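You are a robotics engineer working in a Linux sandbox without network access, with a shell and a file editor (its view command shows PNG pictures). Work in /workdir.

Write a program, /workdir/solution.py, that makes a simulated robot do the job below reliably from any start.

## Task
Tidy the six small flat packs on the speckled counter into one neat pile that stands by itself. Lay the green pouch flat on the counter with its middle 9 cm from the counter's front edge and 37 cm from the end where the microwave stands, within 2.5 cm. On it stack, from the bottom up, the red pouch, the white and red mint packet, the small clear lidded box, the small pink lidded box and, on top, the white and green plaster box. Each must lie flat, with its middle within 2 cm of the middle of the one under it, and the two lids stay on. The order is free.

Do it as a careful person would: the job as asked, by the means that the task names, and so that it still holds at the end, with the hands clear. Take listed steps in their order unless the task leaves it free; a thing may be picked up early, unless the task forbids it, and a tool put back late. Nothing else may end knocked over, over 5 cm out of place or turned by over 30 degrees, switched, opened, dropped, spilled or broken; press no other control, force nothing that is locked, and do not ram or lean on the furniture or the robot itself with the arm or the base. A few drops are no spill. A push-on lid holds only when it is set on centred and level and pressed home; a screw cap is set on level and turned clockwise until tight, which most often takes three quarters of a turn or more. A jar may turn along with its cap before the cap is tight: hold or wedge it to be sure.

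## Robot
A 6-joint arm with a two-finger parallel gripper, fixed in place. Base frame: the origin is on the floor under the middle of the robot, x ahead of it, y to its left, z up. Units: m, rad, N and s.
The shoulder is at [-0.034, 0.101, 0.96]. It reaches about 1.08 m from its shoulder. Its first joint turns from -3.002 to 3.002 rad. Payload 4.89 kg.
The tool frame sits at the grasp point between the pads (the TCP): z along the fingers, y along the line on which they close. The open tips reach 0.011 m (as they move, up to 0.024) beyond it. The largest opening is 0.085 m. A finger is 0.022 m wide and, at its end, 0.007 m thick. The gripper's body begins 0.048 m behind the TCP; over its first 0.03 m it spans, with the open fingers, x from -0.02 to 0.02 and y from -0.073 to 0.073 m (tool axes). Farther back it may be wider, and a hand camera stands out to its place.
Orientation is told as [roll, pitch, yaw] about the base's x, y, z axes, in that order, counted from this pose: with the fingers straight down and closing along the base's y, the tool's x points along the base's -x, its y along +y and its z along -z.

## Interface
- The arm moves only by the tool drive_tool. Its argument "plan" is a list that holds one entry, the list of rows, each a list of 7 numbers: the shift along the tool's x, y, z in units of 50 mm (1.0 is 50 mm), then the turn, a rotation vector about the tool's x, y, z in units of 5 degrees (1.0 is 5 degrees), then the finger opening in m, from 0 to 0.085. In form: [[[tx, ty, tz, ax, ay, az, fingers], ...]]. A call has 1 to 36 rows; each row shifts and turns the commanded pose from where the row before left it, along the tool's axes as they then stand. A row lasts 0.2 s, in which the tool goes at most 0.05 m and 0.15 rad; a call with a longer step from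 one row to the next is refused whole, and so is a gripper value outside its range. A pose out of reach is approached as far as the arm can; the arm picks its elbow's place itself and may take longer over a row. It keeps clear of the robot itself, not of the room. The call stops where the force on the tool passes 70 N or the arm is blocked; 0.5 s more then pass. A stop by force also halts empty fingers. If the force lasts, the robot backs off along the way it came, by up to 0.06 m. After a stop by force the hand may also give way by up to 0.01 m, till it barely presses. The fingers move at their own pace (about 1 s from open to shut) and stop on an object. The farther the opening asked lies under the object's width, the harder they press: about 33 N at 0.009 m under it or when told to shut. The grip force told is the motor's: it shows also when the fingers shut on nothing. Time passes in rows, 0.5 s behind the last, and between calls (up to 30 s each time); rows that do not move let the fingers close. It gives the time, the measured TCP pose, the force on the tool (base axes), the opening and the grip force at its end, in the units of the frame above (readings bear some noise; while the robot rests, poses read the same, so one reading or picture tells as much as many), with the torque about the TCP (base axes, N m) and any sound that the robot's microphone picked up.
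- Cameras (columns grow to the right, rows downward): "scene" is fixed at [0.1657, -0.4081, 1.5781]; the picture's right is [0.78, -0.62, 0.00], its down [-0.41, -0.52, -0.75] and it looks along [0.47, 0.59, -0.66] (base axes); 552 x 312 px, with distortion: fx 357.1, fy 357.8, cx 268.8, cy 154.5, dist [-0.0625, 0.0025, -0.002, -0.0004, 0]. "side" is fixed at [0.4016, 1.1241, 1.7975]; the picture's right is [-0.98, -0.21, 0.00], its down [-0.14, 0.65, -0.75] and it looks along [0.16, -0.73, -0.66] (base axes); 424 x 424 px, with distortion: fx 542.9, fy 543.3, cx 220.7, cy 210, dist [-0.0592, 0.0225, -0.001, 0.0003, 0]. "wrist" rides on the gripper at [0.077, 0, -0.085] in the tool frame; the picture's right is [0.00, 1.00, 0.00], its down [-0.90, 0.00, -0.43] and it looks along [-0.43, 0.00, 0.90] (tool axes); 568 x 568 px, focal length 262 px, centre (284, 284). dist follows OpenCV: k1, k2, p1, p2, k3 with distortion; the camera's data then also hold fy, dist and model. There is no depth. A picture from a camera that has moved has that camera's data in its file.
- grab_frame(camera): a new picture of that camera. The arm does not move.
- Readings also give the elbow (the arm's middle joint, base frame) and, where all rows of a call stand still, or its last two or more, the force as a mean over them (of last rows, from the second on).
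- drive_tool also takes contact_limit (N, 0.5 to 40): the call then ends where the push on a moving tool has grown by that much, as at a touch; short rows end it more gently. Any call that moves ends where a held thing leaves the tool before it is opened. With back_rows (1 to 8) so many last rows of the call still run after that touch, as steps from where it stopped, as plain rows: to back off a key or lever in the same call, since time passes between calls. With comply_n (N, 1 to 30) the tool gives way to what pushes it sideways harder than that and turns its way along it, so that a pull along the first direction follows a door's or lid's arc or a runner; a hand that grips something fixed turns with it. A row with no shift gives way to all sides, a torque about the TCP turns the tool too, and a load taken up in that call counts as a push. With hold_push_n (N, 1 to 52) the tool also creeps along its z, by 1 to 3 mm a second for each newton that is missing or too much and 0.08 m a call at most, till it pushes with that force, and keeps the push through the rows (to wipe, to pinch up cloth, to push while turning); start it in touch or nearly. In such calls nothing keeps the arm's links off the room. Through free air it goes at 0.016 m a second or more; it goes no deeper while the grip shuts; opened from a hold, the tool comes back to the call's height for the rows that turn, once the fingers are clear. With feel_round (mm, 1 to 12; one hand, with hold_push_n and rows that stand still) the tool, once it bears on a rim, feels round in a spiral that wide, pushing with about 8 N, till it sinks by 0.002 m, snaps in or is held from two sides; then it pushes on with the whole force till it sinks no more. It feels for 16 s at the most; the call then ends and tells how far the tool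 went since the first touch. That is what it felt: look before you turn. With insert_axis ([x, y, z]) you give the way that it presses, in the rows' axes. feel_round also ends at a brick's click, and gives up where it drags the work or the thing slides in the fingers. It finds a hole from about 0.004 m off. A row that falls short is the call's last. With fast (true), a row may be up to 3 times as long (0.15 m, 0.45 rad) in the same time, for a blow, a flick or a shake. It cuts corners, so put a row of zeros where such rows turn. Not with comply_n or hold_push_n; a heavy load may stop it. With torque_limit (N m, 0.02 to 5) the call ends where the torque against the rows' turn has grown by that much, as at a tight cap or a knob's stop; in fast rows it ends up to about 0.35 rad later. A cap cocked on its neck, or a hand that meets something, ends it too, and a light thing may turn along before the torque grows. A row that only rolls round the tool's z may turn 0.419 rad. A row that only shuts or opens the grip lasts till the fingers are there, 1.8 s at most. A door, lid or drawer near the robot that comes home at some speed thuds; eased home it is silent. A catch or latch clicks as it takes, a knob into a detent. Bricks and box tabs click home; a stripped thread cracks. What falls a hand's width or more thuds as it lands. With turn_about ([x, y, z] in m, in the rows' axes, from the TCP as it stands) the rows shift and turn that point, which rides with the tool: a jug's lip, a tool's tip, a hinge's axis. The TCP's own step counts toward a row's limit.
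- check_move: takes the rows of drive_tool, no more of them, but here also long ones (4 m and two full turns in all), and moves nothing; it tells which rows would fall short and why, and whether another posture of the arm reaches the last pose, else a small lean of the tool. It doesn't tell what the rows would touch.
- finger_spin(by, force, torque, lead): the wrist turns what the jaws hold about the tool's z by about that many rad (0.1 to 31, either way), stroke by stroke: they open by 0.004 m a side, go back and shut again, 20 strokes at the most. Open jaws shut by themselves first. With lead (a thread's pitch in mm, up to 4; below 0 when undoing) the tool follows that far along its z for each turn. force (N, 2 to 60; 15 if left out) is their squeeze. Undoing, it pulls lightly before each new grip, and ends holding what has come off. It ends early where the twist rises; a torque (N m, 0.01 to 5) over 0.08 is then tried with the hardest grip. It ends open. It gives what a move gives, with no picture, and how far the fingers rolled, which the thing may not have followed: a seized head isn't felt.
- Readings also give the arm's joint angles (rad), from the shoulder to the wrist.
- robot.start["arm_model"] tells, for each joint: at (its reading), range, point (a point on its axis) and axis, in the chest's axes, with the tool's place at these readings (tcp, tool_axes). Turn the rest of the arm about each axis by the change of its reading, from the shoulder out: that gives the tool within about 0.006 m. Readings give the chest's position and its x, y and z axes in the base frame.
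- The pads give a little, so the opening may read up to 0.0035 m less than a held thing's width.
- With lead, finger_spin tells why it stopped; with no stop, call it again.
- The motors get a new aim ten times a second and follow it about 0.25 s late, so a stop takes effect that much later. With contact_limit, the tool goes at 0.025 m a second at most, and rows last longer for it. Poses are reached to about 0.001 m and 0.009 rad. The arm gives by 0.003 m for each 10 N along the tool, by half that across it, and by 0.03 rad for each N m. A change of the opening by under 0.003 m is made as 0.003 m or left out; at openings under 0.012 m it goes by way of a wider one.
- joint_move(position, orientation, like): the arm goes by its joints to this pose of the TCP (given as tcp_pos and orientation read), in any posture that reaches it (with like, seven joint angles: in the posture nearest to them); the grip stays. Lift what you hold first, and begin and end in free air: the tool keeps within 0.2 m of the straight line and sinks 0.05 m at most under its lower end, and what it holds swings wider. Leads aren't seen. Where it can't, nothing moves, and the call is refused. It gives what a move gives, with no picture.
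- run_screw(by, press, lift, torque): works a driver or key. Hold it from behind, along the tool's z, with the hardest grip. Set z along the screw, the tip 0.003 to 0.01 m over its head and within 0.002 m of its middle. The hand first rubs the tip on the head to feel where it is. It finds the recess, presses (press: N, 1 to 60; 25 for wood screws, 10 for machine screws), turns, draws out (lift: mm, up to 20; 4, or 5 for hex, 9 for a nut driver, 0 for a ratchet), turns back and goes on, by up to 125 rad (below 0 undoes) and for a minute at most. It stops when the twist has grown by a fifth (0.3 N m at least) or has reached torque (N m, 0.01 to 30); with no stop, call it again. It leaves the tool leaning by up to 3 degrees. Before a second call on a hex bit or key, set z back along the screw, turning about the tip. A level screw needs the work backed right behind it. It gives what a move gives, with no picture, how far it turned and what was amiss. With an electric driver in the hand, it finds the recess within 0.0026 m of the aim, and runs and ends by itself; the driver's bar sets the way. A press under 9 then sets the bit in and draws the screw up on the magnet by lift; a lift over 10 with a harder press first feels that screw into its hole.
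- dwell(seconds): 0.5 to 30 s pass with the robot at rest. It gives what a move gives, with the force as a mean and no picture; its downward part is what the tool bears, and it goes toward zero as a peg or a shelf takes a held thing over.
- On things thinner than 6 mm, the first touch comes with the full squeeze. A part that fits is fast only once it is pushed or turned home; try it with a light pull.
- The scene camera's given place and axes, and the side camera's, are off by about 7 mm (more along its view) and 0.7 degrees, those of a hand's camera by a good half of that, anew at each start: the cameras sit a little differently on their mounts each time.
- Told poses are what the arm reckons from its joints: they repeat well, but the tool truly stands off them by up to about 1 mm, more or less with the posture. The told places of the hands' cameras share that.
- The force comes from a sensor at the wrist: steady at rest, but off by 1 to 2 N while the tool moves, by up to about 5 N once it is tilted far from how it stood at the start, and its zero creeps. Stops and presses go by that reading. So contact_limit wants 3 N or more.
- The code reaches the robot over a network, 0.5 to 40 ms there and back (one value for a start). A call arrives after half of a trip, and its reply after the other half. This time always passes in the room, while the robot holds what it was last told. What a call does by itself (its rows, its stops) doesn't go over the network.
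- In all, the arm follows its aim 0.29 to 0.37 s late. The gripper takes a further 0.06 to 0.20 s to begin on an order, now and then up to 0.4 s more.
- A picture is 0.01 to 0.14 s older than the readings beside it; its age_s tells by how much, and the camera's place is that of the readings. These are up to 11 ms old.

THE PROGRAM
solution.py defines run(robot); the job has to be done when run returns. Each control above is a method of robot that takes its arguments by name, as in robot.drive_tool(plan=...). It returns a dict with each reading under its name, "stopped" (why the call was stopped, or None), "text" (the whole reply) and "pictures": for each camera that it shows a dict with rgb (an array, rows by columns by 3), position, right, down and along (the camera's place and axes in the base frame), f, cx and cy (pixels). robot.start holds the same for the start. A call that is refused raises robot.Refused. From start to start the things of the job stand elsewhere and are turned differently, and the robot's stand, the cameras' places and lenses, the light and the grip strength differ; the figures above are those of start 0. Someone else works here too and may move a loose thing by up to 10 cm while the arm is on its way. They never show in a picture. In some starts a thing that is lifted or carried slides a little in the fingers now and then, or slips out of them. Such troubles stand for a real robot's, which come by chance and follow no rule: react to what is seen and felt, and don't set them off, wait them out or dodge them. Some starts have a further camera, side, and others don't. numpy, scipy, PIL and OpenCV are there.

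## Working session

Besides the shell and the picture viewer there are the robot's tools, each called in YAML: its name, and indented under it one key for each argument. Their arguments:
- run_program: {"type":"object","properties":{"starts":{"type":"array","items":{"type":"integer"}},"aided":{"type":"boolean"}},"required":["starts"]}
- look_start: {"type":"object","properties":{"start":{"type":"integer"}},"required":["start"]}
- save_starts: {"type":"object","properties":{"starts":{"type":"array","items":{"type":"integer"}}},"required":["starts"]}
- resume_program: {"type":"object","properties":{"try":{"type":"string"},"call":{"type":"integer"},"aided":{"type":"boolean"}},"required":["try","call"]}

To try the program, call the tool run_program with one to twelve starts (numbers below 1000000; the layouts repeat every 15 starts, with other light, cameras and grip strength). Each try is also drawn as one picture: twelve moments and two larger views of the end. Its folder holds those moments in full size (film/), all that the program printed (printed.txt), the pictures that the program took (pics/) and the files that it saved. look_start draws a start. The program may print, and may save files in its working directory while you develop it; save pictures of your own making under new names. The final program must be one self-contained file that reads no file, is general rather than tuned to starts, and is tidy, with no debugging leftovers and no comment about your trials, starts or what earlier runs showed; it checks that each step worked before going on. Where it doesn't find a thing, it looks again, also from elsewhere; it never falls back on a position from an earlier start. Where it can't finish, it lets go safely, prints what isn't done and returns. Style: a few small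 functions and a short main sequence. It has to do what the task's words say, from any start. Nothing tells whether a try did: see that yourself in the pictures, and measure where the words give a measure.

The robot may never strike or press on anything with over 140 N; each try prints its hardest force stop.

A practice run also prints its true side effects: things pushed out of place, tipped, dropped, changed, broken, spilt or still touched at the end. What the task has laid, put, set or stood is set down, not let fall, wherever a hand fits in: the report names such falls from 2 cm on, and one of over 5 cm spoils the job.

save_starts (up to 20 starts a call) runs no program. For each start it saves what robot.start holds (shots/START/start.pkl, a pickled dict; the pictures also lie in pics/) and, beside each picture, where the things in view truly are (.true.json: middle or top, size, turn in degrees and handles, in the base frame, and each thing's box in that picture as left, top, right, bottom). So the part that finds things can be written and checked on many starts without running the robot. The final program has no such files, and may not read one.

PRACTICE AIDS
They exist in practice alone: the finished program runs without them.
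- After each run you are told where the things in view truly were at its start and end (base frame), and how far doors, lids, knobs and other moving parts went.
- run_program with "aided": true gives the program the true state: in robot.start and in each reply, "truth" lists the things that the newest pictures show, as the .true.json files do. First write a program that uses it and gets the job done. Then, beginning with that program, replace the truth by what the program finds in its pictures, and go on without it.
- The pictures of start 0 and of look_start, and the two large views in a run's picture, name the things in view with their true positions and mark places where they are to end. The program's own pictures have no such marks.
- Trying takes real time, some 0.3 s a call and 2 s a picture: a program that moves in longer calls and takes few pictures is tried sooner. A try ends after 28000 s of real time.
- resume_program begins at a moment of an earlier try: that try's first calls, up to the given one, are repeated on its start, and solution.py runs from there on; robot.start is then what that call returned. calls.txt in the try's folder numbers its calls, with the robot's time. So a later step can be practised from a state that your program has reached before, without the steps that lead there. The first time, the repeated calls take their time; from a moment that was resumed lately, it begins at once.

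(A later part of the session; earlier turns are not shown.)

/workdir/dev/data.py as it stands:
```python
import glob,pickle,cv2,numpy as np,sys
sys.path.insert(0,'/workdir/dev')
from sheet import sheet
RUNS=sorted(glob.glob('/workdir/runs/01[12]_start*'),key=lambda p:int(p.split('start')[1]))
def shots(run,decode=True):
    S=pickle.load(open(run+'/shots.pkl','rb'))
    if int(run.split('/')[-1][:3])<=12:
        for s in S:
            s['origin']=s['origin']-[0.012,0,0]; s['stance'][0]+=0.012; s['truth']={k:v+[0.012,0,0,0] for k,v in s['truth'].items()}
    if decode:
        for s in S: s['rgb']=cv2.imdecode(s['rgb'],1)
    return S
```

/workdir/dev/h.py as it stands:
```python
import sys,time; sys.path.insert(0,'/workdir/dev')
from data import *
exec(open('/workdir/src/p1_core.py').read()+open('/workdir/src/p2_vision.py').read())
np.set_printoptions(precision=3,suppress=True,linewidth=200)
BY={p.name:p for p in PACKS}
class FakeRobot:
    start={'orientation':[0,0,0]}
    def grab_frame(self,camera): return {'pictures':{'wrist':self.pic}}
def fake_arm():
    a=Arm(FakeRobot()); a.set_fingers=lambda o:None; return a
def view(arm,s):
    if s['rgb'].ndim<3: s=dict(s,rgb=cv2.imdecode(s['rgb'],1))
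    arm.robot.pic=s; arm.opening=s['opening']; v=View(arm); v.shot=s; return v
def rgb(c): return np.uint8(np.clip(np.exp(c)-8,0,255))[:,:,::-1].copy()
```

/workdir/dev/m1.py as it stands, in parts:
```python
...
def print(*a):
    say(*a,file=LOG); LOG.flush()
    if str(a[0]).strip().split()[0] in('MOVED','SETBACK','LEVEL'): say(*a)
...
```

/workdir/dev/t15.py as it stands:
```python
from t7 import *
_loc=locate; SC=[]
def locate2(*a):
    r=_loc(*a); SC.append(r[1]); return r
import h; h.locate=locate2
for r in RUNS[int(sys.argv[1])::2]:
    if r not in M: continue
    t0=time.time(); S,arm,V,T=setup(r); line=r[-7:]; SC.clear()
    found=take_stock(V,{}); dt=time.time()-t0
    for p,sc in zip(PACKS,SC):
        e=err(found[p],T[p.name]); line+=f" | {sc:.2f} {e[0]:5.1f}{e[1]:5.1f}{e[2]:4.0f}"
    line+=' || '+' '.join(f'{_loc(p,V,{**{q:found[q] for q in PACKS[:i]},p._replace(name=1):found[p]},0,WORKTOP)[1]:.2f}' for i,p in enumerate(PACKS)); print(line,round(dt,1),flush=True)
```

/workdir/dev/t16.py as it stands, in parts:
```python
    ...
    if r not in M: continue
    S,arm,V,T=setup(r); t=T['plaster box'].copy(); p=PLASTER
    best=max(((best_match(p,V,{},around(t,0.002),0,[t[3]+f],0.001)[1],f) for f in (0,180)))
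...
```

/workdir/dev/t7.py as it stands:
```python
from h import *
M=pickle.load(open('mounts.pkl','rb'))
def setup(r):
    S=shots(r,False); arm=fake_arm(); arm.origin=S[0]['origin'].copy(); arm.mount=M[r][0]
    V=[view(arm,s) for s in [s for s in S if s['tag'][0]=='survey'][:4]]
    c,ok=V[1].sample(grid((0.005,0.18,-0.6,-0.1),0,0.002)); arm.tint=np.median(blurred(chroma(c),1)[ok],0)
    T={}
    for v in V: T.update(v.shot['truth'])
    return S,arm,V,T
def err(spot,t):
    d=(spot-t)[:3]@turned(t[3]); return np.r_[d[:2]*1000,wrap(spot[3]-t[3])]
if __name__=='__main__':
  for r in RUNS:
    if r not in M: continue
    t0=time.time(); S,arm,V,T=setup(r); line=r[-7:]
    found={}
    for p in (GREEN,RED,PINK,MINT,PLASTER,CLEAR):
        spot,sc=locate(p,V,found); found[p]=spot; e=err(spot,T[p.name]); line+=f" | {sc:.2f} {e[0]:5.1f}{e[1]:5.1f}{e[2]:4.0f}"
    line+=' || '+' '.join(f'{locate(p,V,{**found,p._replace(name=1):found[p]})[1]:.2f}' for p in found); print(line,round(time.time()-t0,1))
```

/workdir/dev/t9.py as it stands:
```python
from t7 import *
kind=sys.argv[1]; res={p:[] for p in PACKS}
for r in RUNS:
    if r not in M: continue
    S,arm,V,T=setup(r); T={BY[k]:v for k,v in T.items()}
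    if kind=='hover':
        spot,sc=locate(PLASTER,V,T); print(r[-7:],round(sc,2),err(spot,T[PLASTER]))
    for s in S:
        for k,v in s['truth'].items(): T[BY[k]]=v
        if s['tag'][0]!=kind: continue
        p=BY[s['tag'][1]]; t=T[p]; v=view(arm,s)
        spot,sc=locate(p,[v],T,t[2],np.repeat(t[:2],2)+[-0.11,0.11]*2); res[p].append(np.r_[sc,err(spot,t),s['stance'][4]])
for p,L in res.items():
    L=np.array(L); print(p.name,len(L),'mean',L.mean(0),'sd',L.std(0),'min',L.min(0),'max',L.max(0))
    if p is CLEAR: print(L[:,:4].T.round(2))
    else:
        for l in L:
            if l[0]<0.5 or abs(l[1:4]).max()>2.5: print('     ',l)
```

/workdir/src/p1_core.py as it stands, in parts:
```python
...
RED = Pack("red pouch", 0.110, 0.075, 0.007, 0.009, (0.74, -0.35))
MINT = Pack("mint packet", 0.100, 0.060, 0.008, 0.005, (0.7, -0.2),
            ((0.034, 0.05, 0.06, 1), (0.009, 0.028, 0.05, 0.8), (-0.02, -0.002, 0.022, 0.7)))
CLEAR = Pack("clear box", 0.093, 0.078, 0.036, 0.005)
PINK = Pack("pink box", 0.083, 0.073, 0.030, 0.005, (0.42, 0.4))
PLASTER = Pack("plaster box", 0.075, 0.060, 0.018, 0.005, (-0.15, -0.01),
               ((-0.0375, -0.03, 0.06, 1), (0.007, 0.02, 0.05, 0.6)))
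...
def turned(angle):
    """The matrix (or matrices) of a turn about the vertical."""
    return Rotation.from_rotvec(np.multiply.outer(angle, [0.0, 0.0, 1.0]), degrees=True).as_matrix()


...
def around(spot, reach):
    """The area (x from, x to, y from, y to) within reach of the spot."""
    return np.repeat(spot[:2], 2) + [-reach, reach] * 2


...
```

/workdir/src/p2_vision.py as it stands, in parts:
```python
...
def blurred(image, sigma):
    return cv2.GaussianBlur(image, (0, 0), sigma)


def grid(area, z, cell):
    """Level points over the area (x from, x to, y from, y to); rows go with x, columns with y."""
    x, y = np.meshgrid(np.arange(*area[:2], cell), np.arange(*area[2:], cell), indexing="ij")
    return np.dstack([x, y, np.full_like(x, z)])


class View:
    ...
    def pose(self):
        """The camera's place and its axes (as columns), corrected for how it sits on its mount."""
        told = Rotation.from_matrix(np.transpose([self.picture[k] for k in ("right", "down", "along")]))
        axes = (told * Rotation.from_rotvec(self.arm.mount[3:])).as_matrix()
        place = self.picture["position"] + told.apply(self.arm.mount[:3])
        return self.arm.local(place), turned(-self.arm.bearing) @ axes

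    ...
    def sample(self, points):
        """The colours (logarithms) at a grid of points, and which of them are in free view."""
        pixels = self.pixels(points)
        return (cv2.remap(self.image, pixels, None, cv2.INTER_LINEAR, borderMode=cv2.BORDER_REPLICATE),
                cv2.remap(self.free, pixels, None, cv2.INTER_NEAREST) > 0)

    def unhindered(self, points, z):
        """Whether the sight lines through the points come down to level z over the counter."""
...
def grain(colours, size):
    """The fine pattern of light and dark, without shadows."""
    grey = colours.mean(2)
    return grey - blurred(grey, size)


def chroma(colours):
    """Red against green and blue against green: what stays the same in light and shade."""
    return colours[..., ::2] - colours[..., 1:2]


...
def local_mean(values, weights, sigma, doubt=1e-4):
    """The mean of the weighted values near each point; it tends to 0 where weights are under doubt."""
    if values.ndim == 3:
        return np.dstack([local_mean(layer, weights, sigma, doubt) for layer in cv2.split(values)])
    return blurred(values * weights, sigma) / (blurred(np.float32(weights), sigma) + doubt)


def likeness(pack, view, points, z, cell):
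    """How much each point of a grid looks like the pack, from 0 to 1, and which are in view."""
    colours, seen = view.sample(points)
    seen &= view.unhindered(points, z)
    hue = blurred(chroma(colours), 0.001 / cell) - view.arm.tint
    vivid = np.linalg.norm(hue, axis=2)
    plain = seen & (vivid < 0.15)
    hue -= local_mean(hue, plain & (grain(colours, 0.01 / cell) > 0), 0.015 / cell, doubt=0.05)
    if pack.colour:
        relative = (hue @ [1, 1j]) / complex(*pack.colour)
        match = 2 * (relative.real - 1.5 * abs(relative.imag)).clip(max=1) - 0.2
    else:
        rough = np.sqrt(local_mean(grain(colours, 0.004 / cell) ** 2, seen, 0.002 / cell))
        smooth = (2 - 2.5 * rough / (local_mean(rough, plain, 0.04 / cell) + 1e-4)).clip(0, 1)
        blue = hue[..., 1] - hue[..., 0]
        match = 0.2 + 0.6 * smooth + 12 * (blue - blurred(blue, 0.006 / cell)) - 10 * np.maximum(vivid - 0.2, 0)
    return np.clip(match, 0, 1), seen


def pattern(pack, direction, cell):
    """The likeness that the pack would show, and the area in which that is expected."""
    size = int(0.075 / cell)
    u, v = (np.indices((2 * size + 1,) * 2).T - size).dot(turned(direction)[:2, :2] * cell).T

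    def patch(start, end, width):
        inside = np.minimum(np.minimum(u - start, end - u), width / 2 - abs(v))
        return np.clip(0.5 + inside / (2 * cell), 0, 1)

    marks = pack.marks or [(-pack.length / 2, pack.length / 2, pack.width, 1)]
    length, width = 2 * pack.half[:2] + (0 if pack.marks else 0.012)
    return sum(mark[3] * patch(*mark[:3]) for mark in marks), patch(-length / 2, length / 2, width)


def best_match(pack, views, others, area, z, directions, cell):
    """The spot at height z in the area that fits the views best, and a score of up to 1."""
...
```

View /workdir/v/a.png

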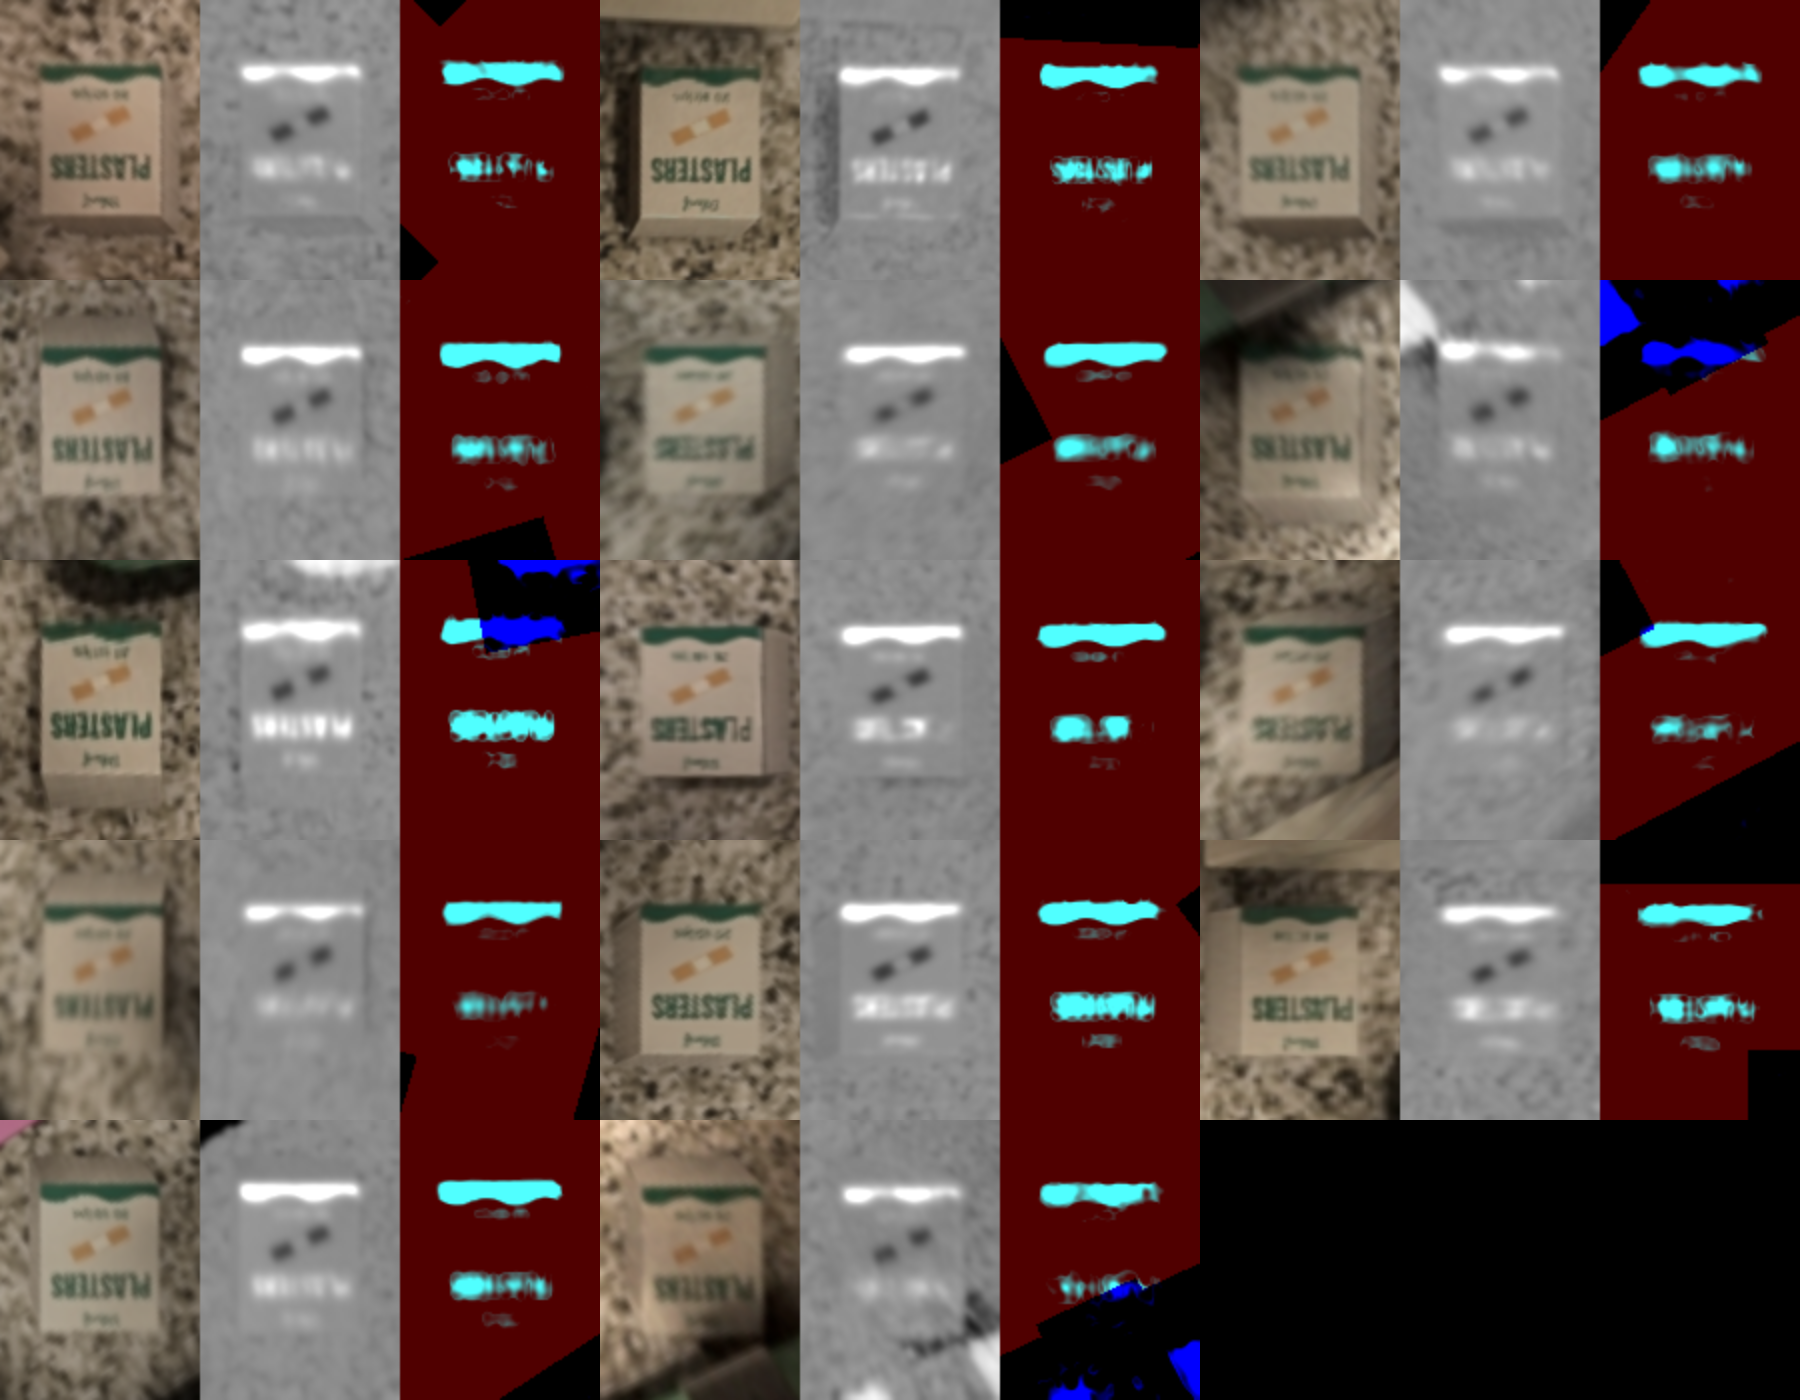

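```bash
cd /workdir/dev && cat > t17.py <<'E'
from t7 import *
import h
src=open('/workdir/src/p2_vision.py').read()
fn=src[src.index('def likeness'):src.index('def pattern')]
CASES=[]
for r in RUNS:
    if r not in M: continue
    S,arm,V,T=setup(r); T={BY[k]:v for k,v in T.items()}
    CASES.append((r[-7:]+' survey',V,dict(T)))
    for s in S:
        for k,v in s['truth'].items(): T[BY[k]]=v
        if s['tag'][0] in('hover','placed') and s['tag'][1]=='plaster box': CASES.append((r[-7:]+s['tag'][0],[view(arm,s)],dict(T)))
def test(label,p,repl=()):
    f=fn
    for a,b in repl: assert a in f; f=f.replace(a,b)
    exec(f,h.__dict__); R=[]
    for name,V,T in CASES:
        t=T[PLASTER]; O={q:s for q,s in T.items() if q!=PLASTER}
        both=[best_match(p,V,O,around(t,0.003),t[2],t[3]+f+np.array([-2,0,2]),0.001) for f in (0,180)]
        spot,sc=max(both,key=lambda b:b[1])
        fl=best_match(p,V,O,around(t,0.08),t[2],[spot[3]+180],0.002)[1]
        R.append((sc,sc-fl))
    R=np.array(R); print(label,'score',np.sort(R[:,0])[:6].round(2),np.median(R[:,0]).round(2),'margin',np.sort(R[:,1])[:6].round(2),np.median(R[:,1]).round(2),[CASES[i][0] for i in np.argsort(R[:,1])[:3]],flush=True)
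mk=lambda s:((-0.0375,-0.03,0.06,1),(0.007,0.02,0.05,s))
dead=[("1.5 * abs(relative.imag)","1.5 * np.maximum(abs(relative.imag) - 0.1, 0)")]
if __name__=='__main__':
    test('old',PLASTER._replace(marks=mk(0.8)))
    for c in (0.4,0.5,0.6):
        for s in (0.5,0.65): test(f'{c} {s}',PLASTER._replace(colour=(-c,-0.03),marks=mk(s)),dead)
E
OMP_NUM_THREADS=1 python t17.py
```

```text
old score [0.24 0.32 0.32 0.33 0.33 0.44] 0.8 margin [-0.04 -0.01 -0.01 -0.    0.    0.01] 0.12 ['start16hover', 'start10hover', '_start6placed']
0.4 0.5 score [0.02 0.21 0.24 0.39 0.42 0.42] 0.75 margin [-0.07 -0.02 -0.01  0.01  0.02  0.05] 0.19 ['_start6hover', '_start8hover', 'start10hover']
0.4 0.65 score [-0.    0.17  0.24  0.3   0.32  0.32] 0.66 margin [-0.01 -0.    0.01  0.02  0.04  0.04] 0.21 ['_start6hover', '_start6 survey', 'start10hover']
0.5 0.5 score [-0.05  0.1   0.15  0.26  0.27  0.28] 0.63 margin [-0.05 -0.02  0.    0.01  0.01  0.01] 0.14 ['_start6 survey', 'start10hover', 'start13 survey']
0.5 0.65 score [-0.09  0.06  0.14  0.15  0.17  0.23] 0.54 margin [-0.09 -0.03 -0.02 -0.01 -0.01 -0.01] 0.17 ['_start6 survey', 'start13 survey', '_start2 survey']
0.6 0.5 score [-0.09  0.02  0.09  0.13  0.14  0.2 ] 0.52 margin [-0.09 -0.04 -0.03 -0.03 -0.01 -0.01] 0.11 ['_start6 survey', 'start13 survey', '_start2 survey']
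0.6 0.65 score [-0.13 -0.02  0.04  0.06  0.06  0.12] 0.42 margin [-0.13 -0.08 -0.07 -0.05 -0.05 -0.02] 0.12 ['_start6 survey', 'start13 survey', '_start2 survey']
```

```bash
cd /workdir/dev && cat > t18.py <<'E'
from t17 import *
def dark(k,scale=0.4,rad=0.02,sig=0.001):
    return [("    return np.clip(match, 0, 1), seen",f"""    grey = blurred(colours.mean(2), {sig} / cell)
    dim = (cv2.dilate(grey, np.ones((int({rad} / cell) | 1,) * 2)) - grey) / {scale}
    match = np.clip(match, 0, 1)
    return match - {k} * dim.clip(0, 1) * (1 - 4 * blurred(match, 0.002 / cell)).clip(0, 1), seen""")]
if sys.argv[1]=='0':
    for c,s in ((0.2,0.8),(0.3,0.65),(0.3,0.5)):
        for k in (0,0.6,0.9): test(f'{c} {s} k{k}',PLASTER._replace(colour=(-c,-0.03),marks=mk(s)),dead+dark(k))
else:
    for sc,rad,sig in ((0.25,0.02,0.001),(0.25,0.01,0.001),(0.4,0.04,0.001),(0.25,0.04,0.002),(0.4,0.01,0.0005)):
        for k in (0.5,0.8): test(f'{sc} {rad} {sig} k{k}',PLASTER._replace(colour=(-0.3,-0.03),marks=mk(0.65)),dead+dark(k,sc,rad,sig))
E
export OMP_NUM_THREADS=1; python t18.py 0 > /tmp/a.txt & python t18.py 1 > /tmp/b.txt; wait; cat /tmp/a.txt /tmp/b.txt
```

```text
0.2 0.8 k0 score [0.36 0.44 0.45 0.48 0.48 0.49] 0.88 margin [0.01 0.01 0.02 0.03 0.04 0.05] 0.15 ['start16hover', 'start16placed', 'start11placed']
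0.2 0.8 k0.6 score [-0.13 -0.04  0.06  0.12  0.25  0.46] 0.77 margin [-0.13 -0.02  0.03  0.06  0.06  0.09] 0.27 ['start10hover', 'start16placed', '_start6placed']
0.2 0.8 k0.9 score [-0.62 -0.47 -0.32 -0.26  0.16  0.3 ] 0.65 margin [-0.62 -0.45 -0.32 -0.21  0.05  0.11] 0.36 ['start10hover', 'start16placed', 'start11placed']
0.3 0.65 k0 score [0.14 0.31 0.37 0.42 0.44 0.48] 0.79 margin [-0.04 -0.02 -0.    0.03  0.06  0.06] 0.22 ['_start6hover', '_start8 survey', '_start6 survey']
0.3 0.65 k0.6 score [-0.3  -0.24 -0.21 -0.16 -0.09  0.23] 0.64 margin [-0.3  -0.23 -0.18 -0.16 -0.09  0.01] 0.37 ['start10hover', 'start16placed', '_start6placed']
0.3 0.65 k0.9 score [-0.98 -0.81 -0.74 -0.68 -0.27  0.  ] 0.46 margin [-0.98 -0.79 -0.68 -0.67 -0.27  0.02] 0.4 ['start10hover', 'start16placed', 'start11placed']
0.3 0.5 k0 score [0.14 0.33 0.35 0.49 0.52 0.55] 0.87 margin [-0.15 -0.07 -0.05 -0.03  0.01  0.06] 0.22 ['_start6hover', '_start8 survey', '_start8hover']
0.3 0.5 k0.6 score [-0.24 -0.19 -0.17 -0.11 -0.1   0.25] 0.68 margin [-0.2  -0.18 -0.17 -0.11 -0.1  -0.09] 0.47 ['_start6placed', 'start16placed', 'start10hover']
0.3 0.5 k0.9 score [-0.92 -0.85 -0.83 -0.69 -0.31  0.04] 0.46 margin [-0.92 -0.81 -0.77 -0.68 -0.32 -0.07] 0.47 ['start10hover', 'start16placed', '_start6placed']
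0.25 0.02 0.001 k0.5 score [-0.38 -0.22 -0.19 -0.14 -0.12  0.17] 0.61 margin [-0.38 -0.2  -0.2  -0.14 -0.12  0.  ] 0.38 ['start10hover', '_start6placed', 'start16placed']
0.25 0.02 0.001 k0.8 score [-1.33 -0.9  -0.82 -0.79 -0.39 -0.23] 0.33 margin [-1.33 -0.88 -0.78 -0.75 -0.4  -0.23] 0.34 ['start10hover', 'start16placed', 'start11placed']
0.25 0.01 0.001 k0.5 score [-0.11 -0.08 -0.07 -0.04 -0.02  0.23] 0.66 margin [-0.11 -0.11 -0.07 -0.06 -0.02 -0.01] 0.31 ['_start6placed', 'start10hover', '_start6 survey']
0.25 0.01 0.001 k0.8 score [-0.71 -0.58 -0.5  -0.45 -0.28 -0.04] 0.47 margin [-0.71 -0.56 -0.49 -0.4  -0.28 -0.04] 0.35 ['start10hover', 'start16placed', 'start11placed']
0.4 0.04 0.001 k0.5 score [-0.44 -0.28 -0.23 -0.19 -0.09  0.23] 0.63 margin [-0.44 -0.26 -0.24 -0.19 -0.1   0.  ] 0.39 ['start10hover', 'start16placed', '_start6placed']
0.4 0.04 0.001 k0.8 score [-1.46 -1.04 -0.92 -0.9  -0.33 -0.28] 0.4 margin [-1.46 -1.02 -0.9  -0.85 -0.33 -0.28] 0.41 ['start10hover', 'start16placed', 'start11placed']
0.25 0.04 0.002 k0.5 score [-0.52 -0.38 -0.33 -0.3  -0.19  0.1 ] 0.53 margin [-0.52 -0.36 -0.3  -0.3  -0.2  -0.05] 0.4 ['start10hover', 'start16placed', '_start6placed']
0.25 0.04 0.002 k0.8 score [-1.65 -1.29 -1.16 -1.16 -0.64 -0.57] 0.15 margin [-1.65 -1.27 -1.15 -1.07 -0.64 -0.58] 0.18 ['start10hover', 'start16placed', 'start11placed']
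0.4 0.01 0.0005 k0.5 score [-0.01  0.04  0.08  0.08  0.1   0.33] 0.71 margin [-0.03 -0.02 -0.02  0.06  0.06  0.08] 0.3 ['_start6 survey', '_start6placed', '_start6hover']
0.4 0.01 0.0005 k0.8 score [-0.31 -0.3  -0.22 -0.18 -0.14  0.2 ] 0.61 margin [-0.31 -0.29 -0.22 -0.17 -0.14 -0.01] 0.35 ['start10hover', 'start16placed', 'start11placed']
```

```bash
cd /workdir/dev && cat > t19.py <<'E'
from t17 import *
for name,V,T in CASES:
    t=T[PLASTER].copy(); p=PLASTER; v=min(V,key=lambda v:abs(v.pose()[0][1]-t[1])); out=[]
    for f in (0,180):
        g=grid((-0.0375,0.0375,-0.03,0.03),0,0.001)@turned(t[3]+f).T+[t[0],t[1],t[2]+p.height]
        c,seen=v.sample(g); out.append((chroma(c)[1:6,5:55,0].mean(),c))
    c=min(out,key=lambda o:o[0])[1]; H=np.dstack([chroma(c),c.mean(2)]); m=lambda a:a.reshape(-1,3).mean(0)
    w=m(np.r_[H[10:24,3:12],H[10:24,48:57],H[62:72,3:15],H[62:72,45:57]].reshape(-1,1,3)) if 0 else m(np.vstack([H[10:24,3:12].reshape(-1,3),H[10:24,48:57].reshape(-1,3),H[62:72,3:15].reshape(-1,3),H[62:72,45:57].reshape(-1,3)]))
    print(f'{name:15}','white',(w-np.r_[v.arm.tint,0]).round(2),'band',(m(H[1:6,5:55])-w).round(2),'title',(m(H[46:56,7:53])-w).round(2))
E
python t19.py
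```

```text
_start0 survey  white [-0.04  0.05  5.26] band [-0.32 -0.11 -0.71] title [-0.09 -0.05 -0.41]
_start0hover    white [-0.02  0.05  5.03] band [-0.54 -0.1  -0.92] title [-0.15 -0.05 -0.41]
_start0placed   white [-0.01  0.03  5.05] band [-0.41 -0.05 -0.6 ] title [-0.18 -0.06 -0.53]
_start2 survey  white [-0.04  0.05  5.36] band [-0.3 -0.1 -0.9] title [-0.1  -0.04 -0.33]
_start2hover    white [ 0.03 -0.    4.34] band [-0.34 -0.09 -0.81] title [-0.11 -0.06 -0.37]
_start2hover    white [-0.02  0.04  5.02] band [-0.28 -0.09 -0.99] title [-0.16 -0.05 -0.35]
_start2placed   white [-0.01  0.03  5.  ] band [-0.5  -0.09 -1.15] title [-0.2  -0.05 -0.5 ]
_start3 survey  white [-0.05  0.05  5.43] band [-0.23 -0.09 -0.72] title [-0.08 -0.03 -0.32]
_start3hover    white [-0.03  0.05  5.2 ] band [-0.49 -0.09 -0.83] title [-0.15 -0.04 -0.37]
_start3placed   white [-0.01  0.03  5.07] band [-0.41 -0.09 -0.97] title [-0.16 -0.05 -0.44]
_start4 survey  white [-0.04  0.05  5.25] band [-0.36 -0.09 -0.85] title [-0.09 -0.04 -0.3 ]
_start4hover    white [-0.03  0.04  4.9 ] band [-0.57 -0.09 -0.84] title [-0.19 -0.05 -0.43]
_start4placed   white [-0.01  0.02  4.94] band [-0.42 -0.07 -0.72] title [-0.15 -0.04 -0.41]
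_start5 survey  white [-0.03  0.04  5.37] band [-0.4  -0.09 -0.75] title [-0.08 -0.02 -0.31]
_start5hover    white [-0.01  0.04  4.83] band [-0.57 -0.09 -0.55] title [-0.13 -0.04 -0.5 ]
_start5hover    white [-0.01  0.04  4.98] band [-0.58 -0.09 -0.67] title [-0.14 -0.04 -0.46]
_start5placed   white [-0.01  0.03  5.13] band [-0.51 -0.1  -0.88] title [-0.15 -0.04 -0.43]
_start6 survey  white [-0.03  0.02  4.93] band [-0.24 -0.09 -1.11] title [-0.08 -0.04 -0.29]
_start6hover    white [-0.06  0.05  5.25] band [-0.22 -0.09 -1.26] title [-0.15 -0.03 -0.22]
_start6hover    white [-0.04  0.04  5.28] band [-0.37 -0.09 -0.65] title [-0.16 -0.05 -0.49]
_start6placed   white [ 0.06 -0.02  4.64] band [-0.3  -0.09 -0.85] title [-0.12 -0.06 -0.53]
_start8 survey  white [-0.04  0.05  5.13] band [-0.34 -0.12 -0.86] title [-0.19 -0.07 -0.49]
_start8hover    white [ 0.   -0.    4.27] band [-0.45 -0.05 -0.67] title [-0.23 -0.08 -0.63]
_start8hover    white [-0.03  0.05  4.89] band [-0.59 -0.11 -1.24] title [-0.31 -0.08 -0.54]
_start8placed   white [-0.01  0.03  4.93] band [-0.48 -0.1  -1.06] title [-0.26 -0.08 -0.58]
_start9 survey  white [-0.03  0.04  5.06] band [-0.45 -0.09 -0.81] title [-0.11 -0.04 -0.39]
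_start9hover    white [-0.01  0.03  4.34] band [-0.36 -0.07 -0.4 ] title [-0.09 -0.03 -0.38]
_start9hover    white [ 0.02 -0.01  4.12] band [-0.46 -0.09 -0.83] title [-0.1  -0.04 -0.34]
_start9hover    white [-0.02  0.04  4.81] band [-0.57 -0.08 -0.68] title [-0.15 -0.04 -0.47]
_start9placed   white [-0.01  0.03  4.88] band [-0.52 -0.08 -0.87] title [-0.16 -0.04 -0.47]
start10 survey  white [-0.04  0.05  5.  ] band [-0.37 -0.09 -0.82] title [-0.07 -0.03 -0.26]
start10hover    white [-0.01  0.01  4.64] band [-0.46 -0.05 -0.43] title [-0.04 -0.04 -0.4 ]
start10hover    white [0.   0.03 4.62] band [-0.53 -0.08 -0.75] title [-0.13 -0.04 -0.46]
start10placed   white [-0.03  0.05  5.11] band [-0.53 -0.1  -0.94] title [-0.17 -0.04 -0.39]
start11 survey  white [-0.03  0.04  5.17] band [-0.27 -0.08 -0.66] title [-0.07 -0.03 -0.31]
start11hover    white [0.   0.02 4.63] band [-0.35 -0.08 -0.82] title [-0.12 -0.02 -0.09]
start11placed   white [ 0.06 -0.03  4.54] band [-0.36 -0.04 -0.78] title [-0.09 -0.04 -0.43]
start12 survey  white [-0.04  0.05  5.36] band [-0.42 -0.12 -0.95] title [-0.15 -0.05 -0.4 ]
start12hover    white [-0.02  0.04  5.04] band [-0.4  -0.11 -1.12] title [-0.24 -0.06 -0.45]
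start12placed   white [-0.01  0.03  5.06] band [-0.48 -0.11 -1.08] title [-0.23 -0.07 -0.55]
start13 survey  white [-0.04  0.05  5.24] band [-0.3  -0.09 -1.06] title [-0.12 -0.04 -0.33]
start13hover    white [-0.02  0.04  4.8 ] band [-0.33 -0.1  -1.04] title [-0.17 -0.05 -0.32]
start13hover    white [-0.03  0.05  5.06] band [-0.26 -0.1  -1.14] title [-0.18 -0.05 -0.31]
start13placed   white [-0.01  0.04  5.09] band [-0.51 -0.11 -1.09] title [-0.21 -0.06 -0.5 ]
start14 survey  white [-0.05  0.06  5.34] band [-0.41 -0.11 -0.79] title [-0.1  -0.04 -0.38]
start14hover    white [-0.03  0.03  4.92] band [-0.58 -0.1  -1.05] title [-0.17 -0.04 -0.32]
start14hover    white [-0.02  0.03  5.07] band [-0.53 -0.09 -0.98] title [-0.17 -0.07 -0.7 ]
start14placed   white [ 0.03 -0.    4.78] band [-0.56 -0.08 -0.76] title [-0.14 -0.06 -0.56]
start16 survey  white [-0.02  0.03  4.67] band [-0.28 -0.11 -0.59] title [-0.08 -0.03 -0.31]
start16hover    white [-0.05  0.04  4.98] band [-0.24 -0.09 -0.42] title [-0.05 -0.02 -0.06]
start16hover    white [-0.03  0.04  5.2 ] band [-0.55 -0.1  -1.06] title [-0.11 -0.07 -0.66]
start16placed   white [ 0.06 -0.03  4.55] band [-0.29 -0.06 -0.76] title [-0.09 -0.05 -0.41]
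```

```bash
cd /workdir/dev && cat > t18.py <<'E'
from t17 import *
def dark(k,scale=0.4,rad=0.02,sig=0.001):
    return [("    return np.clip(match, 0, 1), seen",f"""    grey = blurred(colours.mean(2), {sig} / cell)
    dim = (cv2.dilate(grey, np.ones((int({rad} / cell) | 1,) * 2)) - grey) / {scale}
    match = np.clip(match, 0, 1)
    return match - {k} * dim.clip(0, 1) * (1 - 4 * blurred(match, 0.002 / cell)).clip(0, 1), seen""")]
def prod(scale,rad=0.02,sig=0.002,k=0):
    return [("    return np.clip(match, 0, 1), seen",f"""    grey = blurred(colours.mean(2), {sig} / cell)
    dim = ((cv2.dilate(grey, np.ones((int({rad} / cell) | 1,) * 2)) - grey) / {scale}).clip(0,1)
    return (np.clip(match, 0, 1)*(1+{k})-{k}) * dim, seen""")]
wide=[("chroma(colours), 0.001 / cell","chroma(colours), 0.0018 / cell")]
if sys.argv[1]=='0':
    for c,s in ((0.15,0.8),(0.2,0.8),(0.2,0.65),(0.3,0.65)):
        for k in (0,0.6): test(f'{c} {s} k{k}',PLASTER._replace(colour=(-c,-0.3*c),marks=mk(s)),dead+dark(k,0.4,0.01,0.0005)+wide)
else:
    for c,sc,s,k in ((0.1,0.7,0.6,0),(0.1,0.7,0.6,0.5),(0.1,0.7,0.6,1),(0.07,0.7,0.6,0.5),(0.1,0.55,0.7,0.5),(0.1,0.55,0.7,1),(0.13,0.55,0.7,0.5),(0.1,0.9,0.5,1)):
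        test(f'prod {c} {sc} {s} {k}',PLASTER._replace(colour=(-c,-0.3*c),marks=mk(s)),dead+prod(sc,k=k)+wide)
E
export OMP_NUM_THREADS=1; python t18.py 0 > /tmp/a.txt & python t18.py 1 > /tmp/b.txt; wait; cat /tmp/a.txt /tmp/b.txt
```

```text
0.15 0.8 k0 score [0.48 0.53 0.57 0.59 0.64 0.67] 0.99 margin [-0.04 -0.03 -0.    0.02  0.02  0.02] 0.09 ['start11placed', 'start16placed', 'start16hover']
0.15 0.8 k0.6 score [0.37 0.38 0.44 0.45 0.51 0.53] 0.94 margin [0.   0.02 0.03 0.05 0.06 0.07] 0.19 ['start11placed', 'start16placed', 'start16hover']
0.2 0.8 k0 score [0.33 0.5  0.51 0.52 0.55 0.55] 0.93 margin [-0.02 -0.01  0.    0.02  0.02  0.03] 0.08 ['start11placed', 'start16placed', 'start16hover']
0.2 0.8 k0.6 score [0.21 0.25 0.25 0.31 0.44 0.48] 0.85 margin [0.01 0.02 0.03 0.03 0.04 0.04] 0.17 ['start11placed', '_start6 survey', 'start16placed']
0.2 0.65 k0 score [0.34 0.49 0.61 0.64 0.65 0.65] 1.0 margin [-0.09 -0.04 -0.03  0.03  0.06  0.06] 0.14 ['_start6hover', '_start8 survey', '_start6 survey']
0.2 0.65 k0.6 score [0.25 0.31 0.33 0.37 0.45 0.46] 0.92 margin [-0.06 -0.03  0.08  0.08  0.09  0.1 ] 0.24 ['_start6hover', '_start6 survey', '_start8hover']
0.3 0.65 k0 score [0.1  0.35 0.46 0.46 0.48 0.49] 0.84 margin [-0.05 -0.02 -0.01  0.    0.04  0.08] 0.15 ['_start6hover', '_start8 survey', '_start8hover']
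0.3 0.65 k0.6 score [-0.09  0.05  0.06  0.09  0.2   0.24] 0.71 margin [-0.09 -0.02  0.03  0.04  0.05  0.06] 0.25 ['_start6 survey', '_start6hover', '_start6placed']
prod 0.1 0.7 0.6 0 score [0.25 0.28 0.57 0.58 0.62 0.64] 0.89 margin [-0.01  0.02  0.03  0.03  0.06  0.1 ] 0.2 ['_start6hover', '_start6 survey', '_start8hover']
prod 0.1 0.7 0.6 0.5 score [0.18 0.25 0.41 0.42 0.42 0.46] 0.82 margin [0.03 0.03 0.11 0.14 0.14 0.17] 0.29 ['_start6hover', '_start6 survey', '_start8hover']
prod 0.1 0.7 0.6 1 score [-0.04 -0.02  0.04  0.07  0.08  0.19] 0.7 margin [-0.03 -0.02  0.04  0.04  0.06  0.13] 0.37 ['start16placed', 'start11placed', 'start10hover']
prod 0.07 0.7 0.6 0.5 score [0.24 0.26 0.46 0.48 0.5  0.5 ] 0.83 margin [0.03 0.05 0.1  0.13 0.13 0.18] 0.29 ['_start6hover', '_start6 survey', '_start8hover']
prod 0.1 0.55 0.7 0.5 score [0.26 0.33 0.37 0.37 0.4  0.46] 0.88 margin [0.03 0.04 0.08 0.12 0.13 0.14] 0.24 ['_start6hover', '_start6 survey', 'start11placed']
prod 0.1 0.55 0.7 1 score [-0.24 -0.17 -0.15 -0.07  0.12  0.24] 0.68 margin [-0.22 -0.17 -0.15 -0.02  0.05  0.06] 0.33 ['start16placed', 'start11placed', 'start10hover']
prod 0.13 0.55 0.7 0.5 score [0.16 0.27 0.3  0.31 0.32 0.39] 0.85 margin [0.01 0.02 0.09 0.1  0.12 0.14] 0.24 ['_start6 survey', '_start6hover', 'start11placed']
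prod 0.1 0.9 0.5 1 score [0.03 0.05 0.06 0.1  0.14 0.16] 0.63 margin [0.01 0.05 0.07 0.08 0.1  0.12] 0.36 ['_start6 survey', 'start11placed', 'start16placed']
```

```bash
cd /workdir/dev && sed -e "s/PLASTER/MINT/g; s/plaster box/mint packet/" t17.py > t20.py && python - <<'E'
s=open('t20.py').read()
s=s[:s.index("if __name__")]
t=open('t18.py').read()
s+=t[t.index("def dark"):t.index("if sys.argv")]
s+='''
if sys.argv[1]=='0':
    test('old',MINT); test('dead',MINT,dead+wide)
    for c in (1,0.6,0.3): test(f'prod {c}',MINT._replace(colour=(0.7*c,-0.2*c)),dead+wide+prod(0.7,k=0.5))
else:
    for c in (0.6,0.3):
      for sc in (0.5,0.7): test(f'prod {c} {sc}',MINT._replace(colour=(0.7*c,-0.2*c),marks=((0.034, 0.05, 0.06, 0.9), (0.009, 0.028, 0.05, 0.6), (-0.02, -0.002, 0.022, 0.5))),dead+wide+prod(sc,k=0.5))
'''
open('t20.py','w').write(s)
E
export OMP_NUM_THREADS=1; python t20.py 0 > /tmp/a.txt & python t20.py 1 > /tmp/b.txt; wait; cat /tmp/a.txt /tmp/b.txt
```

```text
old score [0.43 0.62 0.62 0.65 0.7  0.7 ] 0.84 margin [0.1  0.14 0.19 0.19 0.19 0.2 ] 0.27 ['start12hover', 'start12 survey', '_start5 survey']
dead score [0.7  0.7  0.7  0.83 0.84 0.87] 0.99 margin [0.06 0.12 0.15 0.18 0.18 0.19] 0.22 ['start12hover', 'start12 survey', '_start4hover']
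prod 1 score [0.2  0.41 0.47 0.47 0.51 0.52] 0.72 margin [0.05 0.12 0.14 0.17 0.18 0.2 ] 0.31 ['start12hover', '_start4hover', 'start12 survey']
prod 0.6 score [0.42 0.58 0.58 0.58 0.62 0.64] 0.81 margin [0.09 0.16 0.18 0.22 0.23 0.23] 0.32 ['start12hover', 'start12 survey', '_start4hover']
prod 0.3 score [0.53 0.6  0.61 0.65 0.68 0.7 ] 0.83 margin [0.11 0.17 0.2  0.23 0.24 0.24] 0.3 ['start12hover', 'start12 survey', '_start4hover']
prod 0.6 0.5 score [0.68 0.7  0.75 0.91 0.92 0.93] 1.05 margin [0.03 0.08 0.2  0.24 0.25 0.25] 0.38 ['start12hover', 'start12 survey', '_start4hover']
prod 0.6 0.7 score [0.56 0.64 0.65 0.74 0.76 0.8 ] 0.96 margin [0.07 0.12 0.23 0.27 0.27 0.28] 0.37 ['start12hover', 'start12 survey', '_start4hover']
prod 0.3 0.5 score [0.71 0.72 0.89 0.97 0.98 0.98] 1.06 margin [0.05 0.08 0.2  0.23 0.25 0.25] 0.33 ['start12hover', 'start12 survey', '_start4hover']
prod 0.3 0.7 score [0.66 0.67 0.68 0.81 0.81 0.85] 0.98 margin [0.09 0.13 0.24 0.28 0.28 0.28] 0.35 ['start12hover', 'start12 survey', '_start4hover']
```

```bash
cd /workdir && python - <<'E'
s=open('src/p2_vision.py').read()
old=s[s.index("def likeness("):s.index("def pattern(")]
new='''def likeness(pack, view, points, z, cell):
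    """How much each point of a grid looks like the pack (1 at the most), and which are in view."""
    colours, seen = view.sample(points)
    seen &= view.unhindered(points, z)
    hue = blurred(chroma(colours), 0.001 / cell) - view.arm.tint
    vivid = np.linalg.norm(hue, axis=2)
    plain = seen & (vivid < 0.15)
    hue -= local_mean(hue, plain & (grain(colours, 0.01 / cell) > 0), 0.015 / cell, doubt=0.05)
    if not pack.colour:  # clear plastic veils the speckles and is faintly blue at its walls
        rough = np.sqrt(local_mean(grain(colours, 0.004 / cell) ** 2, seen, 0.002 / cell))
        smooth = (2 - 2.5 * rough / (local_mean(rough, plain, 0.04 / cell) + 1e-4)).clip(0, 1)
        blue = hue[..., 1] - hue[..., 0]
        match = 0.2 + 0.6 * smooth + 12 * (blue - blurred(blue, 0.006 / cell)) - 10 * np.maximum(vivid - 0.2, 0)
        return match.clip(0, 1), seen
    relative = (blurred(hue, 0.0015 / cell) @ [1, 1j]) / complex(*pack.colour)
    match = (2 * relative.real - 3 * np.maximum(abs(relative.imag) - 0.1, 0) - 0.2).clip(0, 1)
    if pack.marks:  # what is dark speaks for the pack in its colour, and against it in any other
        grey = blurred(colours.mean(2), 0.002 / cell)
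        dark = cv2.dilate(grey, np.ones((int(0.02 / cell) | 1,) * 2)) - grey
        match = (1.5 * match - 0.5) * (dark / 0.7).clip(0, 1)
    return match, seen


'''
open('src/p2_vision.py','w').write(s.replace(old,new))
s=open('src/p1_core.py').read()
s=s.replace('''0.005, (0.7, -0.2),
            ((0.034, 0.05, 0.06, 1), (0.009, 0.028, 0.05, 0.8), (-0.02, -0.002, 0.022, 0.7)))''','''0.005, (0.28, -0.08),
            ((0.034, 0.05, 0.06, 0.9), (0.009, 0.028, 0.05, 0.6), (-0.02, -0.002, 0.022, 0.5)))''')
s=s.replace("(-0.15, -0.01)","(-0.08, -0.025)")
open('src/p1_core.py','w').write(s)
E
cd dev; export OMP_NUM_THREADS=1 OPENBLAS_NUM_THREADS=1; python t15.py 0 > /tmp/a.txt & python t15.py 1 > /tmp/b.txt; wait; cat /tmp/a.txt /tmp/b.txt; sed -i 's/sc<0.5/sc<0.2/; s/l\[0\]<0.5/l[0]<0.15/; s/spot,sc=locate(PLASTER,V,T); print.*/pass/; s/if p is CLEAR: print.*/if 0: pass/' t9.py;  python t9.py hover > /tmp/a.txt & python t9.py placed > /tmp/b.txt; wait; cat /tmp/a.txt /tmp/b.txt
```

```text
_start0 | 0.62   1.0 -1.0   0 | 0.78  -0.0 -1.0   0 | 0.81   0.0  0.0   1 | 0.19   0.0  0.0   0 | 0.78   1.0 -1.0   0 | 0.59   0.7 -0.7   1 || -0.20 -0.07 -0.20 -0.13 -0.20 -0.20 10.4
_start3 | 0.65  -0.0 -1.0   0 | 0.74  -1.0 -1.0   0 | 0.79   1.0  1.0  -1 | 0.16   1.0  1.0   1 | 0.79   1.0  0.0   0 | 0.56  -0.0  0.0   1 || -0.20 -0.10 -0.20 -0.17 -0.20 -0.20 11.0
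_start5 | 0.59   2.0 -2.0   0 | 0.77  -0.0 -2.0   0 | 0.46  -1.0  0.0   1 | 0.20  -1.0  0.0  -1 | 0.79  -0.0  0.0   0 | 0.52  -0.0  2.2   1 || -0.20 -0.20 -0.20 -0.20 -0.20 -0.20 10.9
_start9 | 0.56   2.0 -2.0   0 | 0.76  -0.0 -1.0   0 | 0.84   0.0  0.0  -1 | 0.18  -1.0  0.0   0 | 0.78   0.0  0.0   0 | 0.60  -0.0  1.0   1 || -0.20 -0.07 -0.20 -0.19 -0.20 -0.20 10.9
start11 | 0.56   2.0 -2.0   0 | 0.77  -0.0 -2.0   0 | 0.72  -1.0  0.0  -1 | 0.18  -1.0  1.0   0 | 0.79  -1.0  1.0   0 | 0.43  -0.7  1.2   1 || -0.20 -0.12 -0.19 -0.25 -0.20 -0.20 10.5
start13 | 0.54   1.0 -2.0   0 | 0.73  -0.0 -1.0   0 | 0.78   1.0  0.0  -1 | 0.19   0.0  0.0   0 | 0.79   0.0  0.0   0 | 0.68  -0.0  0.0   1 || -0.20 -0.07 -0.19 -0.17 -0.20 -0.20 10.6
start16 | 0.67  -0.0 -2.0   0 | 0.77  -1.0 -1.0   0 | 0.61   0.0  1.0  -1 | 0.18   0.0  1.0   0 | 0.78   1.0  1.0   0 | 0.52  -0.4  0.9   1 || -0.20 -0.20 -0.20 -0.14 -0.20 -0.20 10.8
_start2 | 0.54  -0.0 -2.0   0 | 0.73  -0.0 -2.0   0 | 0.81  -1.0  0.0  -1 | 0.17  -1.0  1.0   1 | 0.78   0.0  0.0   0 | 0.73  -1.1 -0.9   1 || -0.20 -0.20 -0.20 -0.13 -0.20 -0.20 10.6
_start4 | 0.47   1.0 -0.0   0 | 0.75  -0.0 -0.0   0 | 0.65   1.0  1.0   1 | 0.19  -0.0  1.0   0 | 0.78  -0.0  0.0   0 | 0.56  -0.0  0.0   1 || -0.20 -0.09 -0.20 -0.22 -0.20 -0.20 11.1
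_start6 | 0.61   2.0 -1.0   0 | 0.77  -0.0 -1.0   0 | 0.68   0.0  0.0  -1 | 0.19   0.0  0.0   0 | 0.75   0.0  1.0   0 | 0.03  -0.9 -0.5   0 || -0.20 -0.20 -0.19 -0.16 -0.20 -0.20 10.8
_start8 | 0.43   2.0 -1.0   0 | 0.69  -0.0 -1.0   0 | 0.88   0.0  0.0   1 | 0.20   1.0  0.0   1 | 0.78   1.0 -1.0   0 | 0.35   1.0  0.2   0 || -0.20 -0.05 -0.20 -0.21 -0.20 -0.20 11.0
start10 | 0.56   1.0 -2.0   0 | 0.77  -1.0 -2.0   0 | 0.72  -0.0  0.0   1 | 0.25   0.0  0.0   1 | 0.79   0.0  0.0   0 | 0.55   0.0  0.0   1 || -0.20 -0.20 -0.19 -0.17 -0.20 -0.20 10.3
start12 | 0.43   2.0 -3.0  -1 | 0.76  -1.0 -1.0   0 | 0.46   1.0  1.0   1 | 0.20   1.0  1.0   0 | 0.79   1.0  0.0   0 | 0.69   1.4 -0.2   1 || -0.20 -0.12 -0.20 -0.16 -0.20 -0.20 10.5
start14 | 0.58   1.0 -2.0   0 | 0.77  -0.0 -2.0   0 | 0.67   0.0  1.0   1 | 0.18  -1.0  0.0   0 | 0.78  -1.0  0.0   0 | 0.64  -1.4  0.3   1 || -0.20 -0.09 -0.19 -0.16 -0.20 -0.20 10.8
green pouch 22 mean [ 0.477 -0.682  0.136  0.     6.591] sd [0.044 0.819 1.29  0.426 3.499] min [ 0.359 -2.    -3.    -1.     5.   ] max [ 0.526  1.     2.     1.    20.   ]
      [ 0.359 -0.    -3.    -1.    20.   ]
red pouch 24 mean [ 0.673 -1.159  0.277  0.125  6.667] sd [0.02  0.744 1.053 0.331 3.436] min [ 0.623 -3.    -2.     0.     5.   ] max [ 0.73  0.    2.    1.   20.  ]
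      [ 0.679 -3.     2.     1.     5.   ]
mint packet 19 mean [0.756 0.211 0.316 0.263 7.895] sd [0.099 0.694 0.465 0.965 6.138] min [ 0.479 -1.    -0.    -1.     5.   ] max [ 0.903  1.     1.     1.    30.   ]
clear box 14 mean [ 0.187  1.571  0.357 -0.286  5.   ] sd [0.037 0.821 0.479 0.881 0.   ] min [ 0.15  0.    0.   -1.    5.  ] max [0.306 3.    1.    1.    5.   ]
      [ 0.206  3.     0.    -1.     5.   ]
pink box 14 mean [0.79  0.571 0.143 0.    5.   ] sd [0.002 0.821 0.515 0.    0.   ] min [ 0.788 -1.    -1.     0.     5.   ] max [0.798 2.    1.    0.    5.   ]
plaster box 24 mean [ 0.632  0.08   0.248  0.875 15.417] sd [ 0.188  0.67   0.903  0.665 12.903] min [ 0.064 -1.329 -0.999 -1.     5.   ] max [ 0.831  1.172  2.235  2.    55.   ]
      [ 0.064 -0.883 -0.469 -1.    30.   ]
green pouch 14 mean [ 0.518 -0.429  0.357  0.     5.   ] sd [0.023 0.623 0.479 0.    0.   ] min [ 0.471 -1.     0.     0.     5.   ] max [0.561 1.    1.    0.    5.   ]
red pouch 14 mean [ 0.67   0.     0.714 -0.143  5.   ] sd [0.02  0.535 0.589 0.35  0.   ] min [ 0.625 -1.     0.    -1.     5.   ] max [0.703 1.    2.    0.    5.   ]
mint packet 14 mean [ 0.802  0.143 -0.214 -0.429  5.714] sd [0.031 0.639 0.558 0.904 2.575] min [ 0.752 -1.    -1.    -1.     5.   ] max [ 0.873  1.     1.     1.    15.   ]
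clear box 14 mean [ 0.185 -1.143  0.     0.214  5.   ] sd [0.029 0.639 0.535 0.41  0.   ] min [ 0.162 -2.    -1.     0.     5.   ] max [0.277 0.    1.    1.    5.   ]
pink box 14 mean [ 0.748 -1.429 -0.143  0.     5.   ] sd [0.004 0.623 0.639 0.    0.   ] min [ 0.742 -3.    -1.     0.     5.   ] max [ 0.754 -1.     1.     0.     5.   ]
      [ 0.752 -3.     0.     0.     5.   ]
plaster box 14 mean [ 0.601  0.5    0.     1.    10.   ] sd [0.175 0.824 0.756 0.378 8.238] min [ 0.253 -1.    -1.     0.     5.   ] max [ 0.751  2.     1.     2.    25.   ]
```

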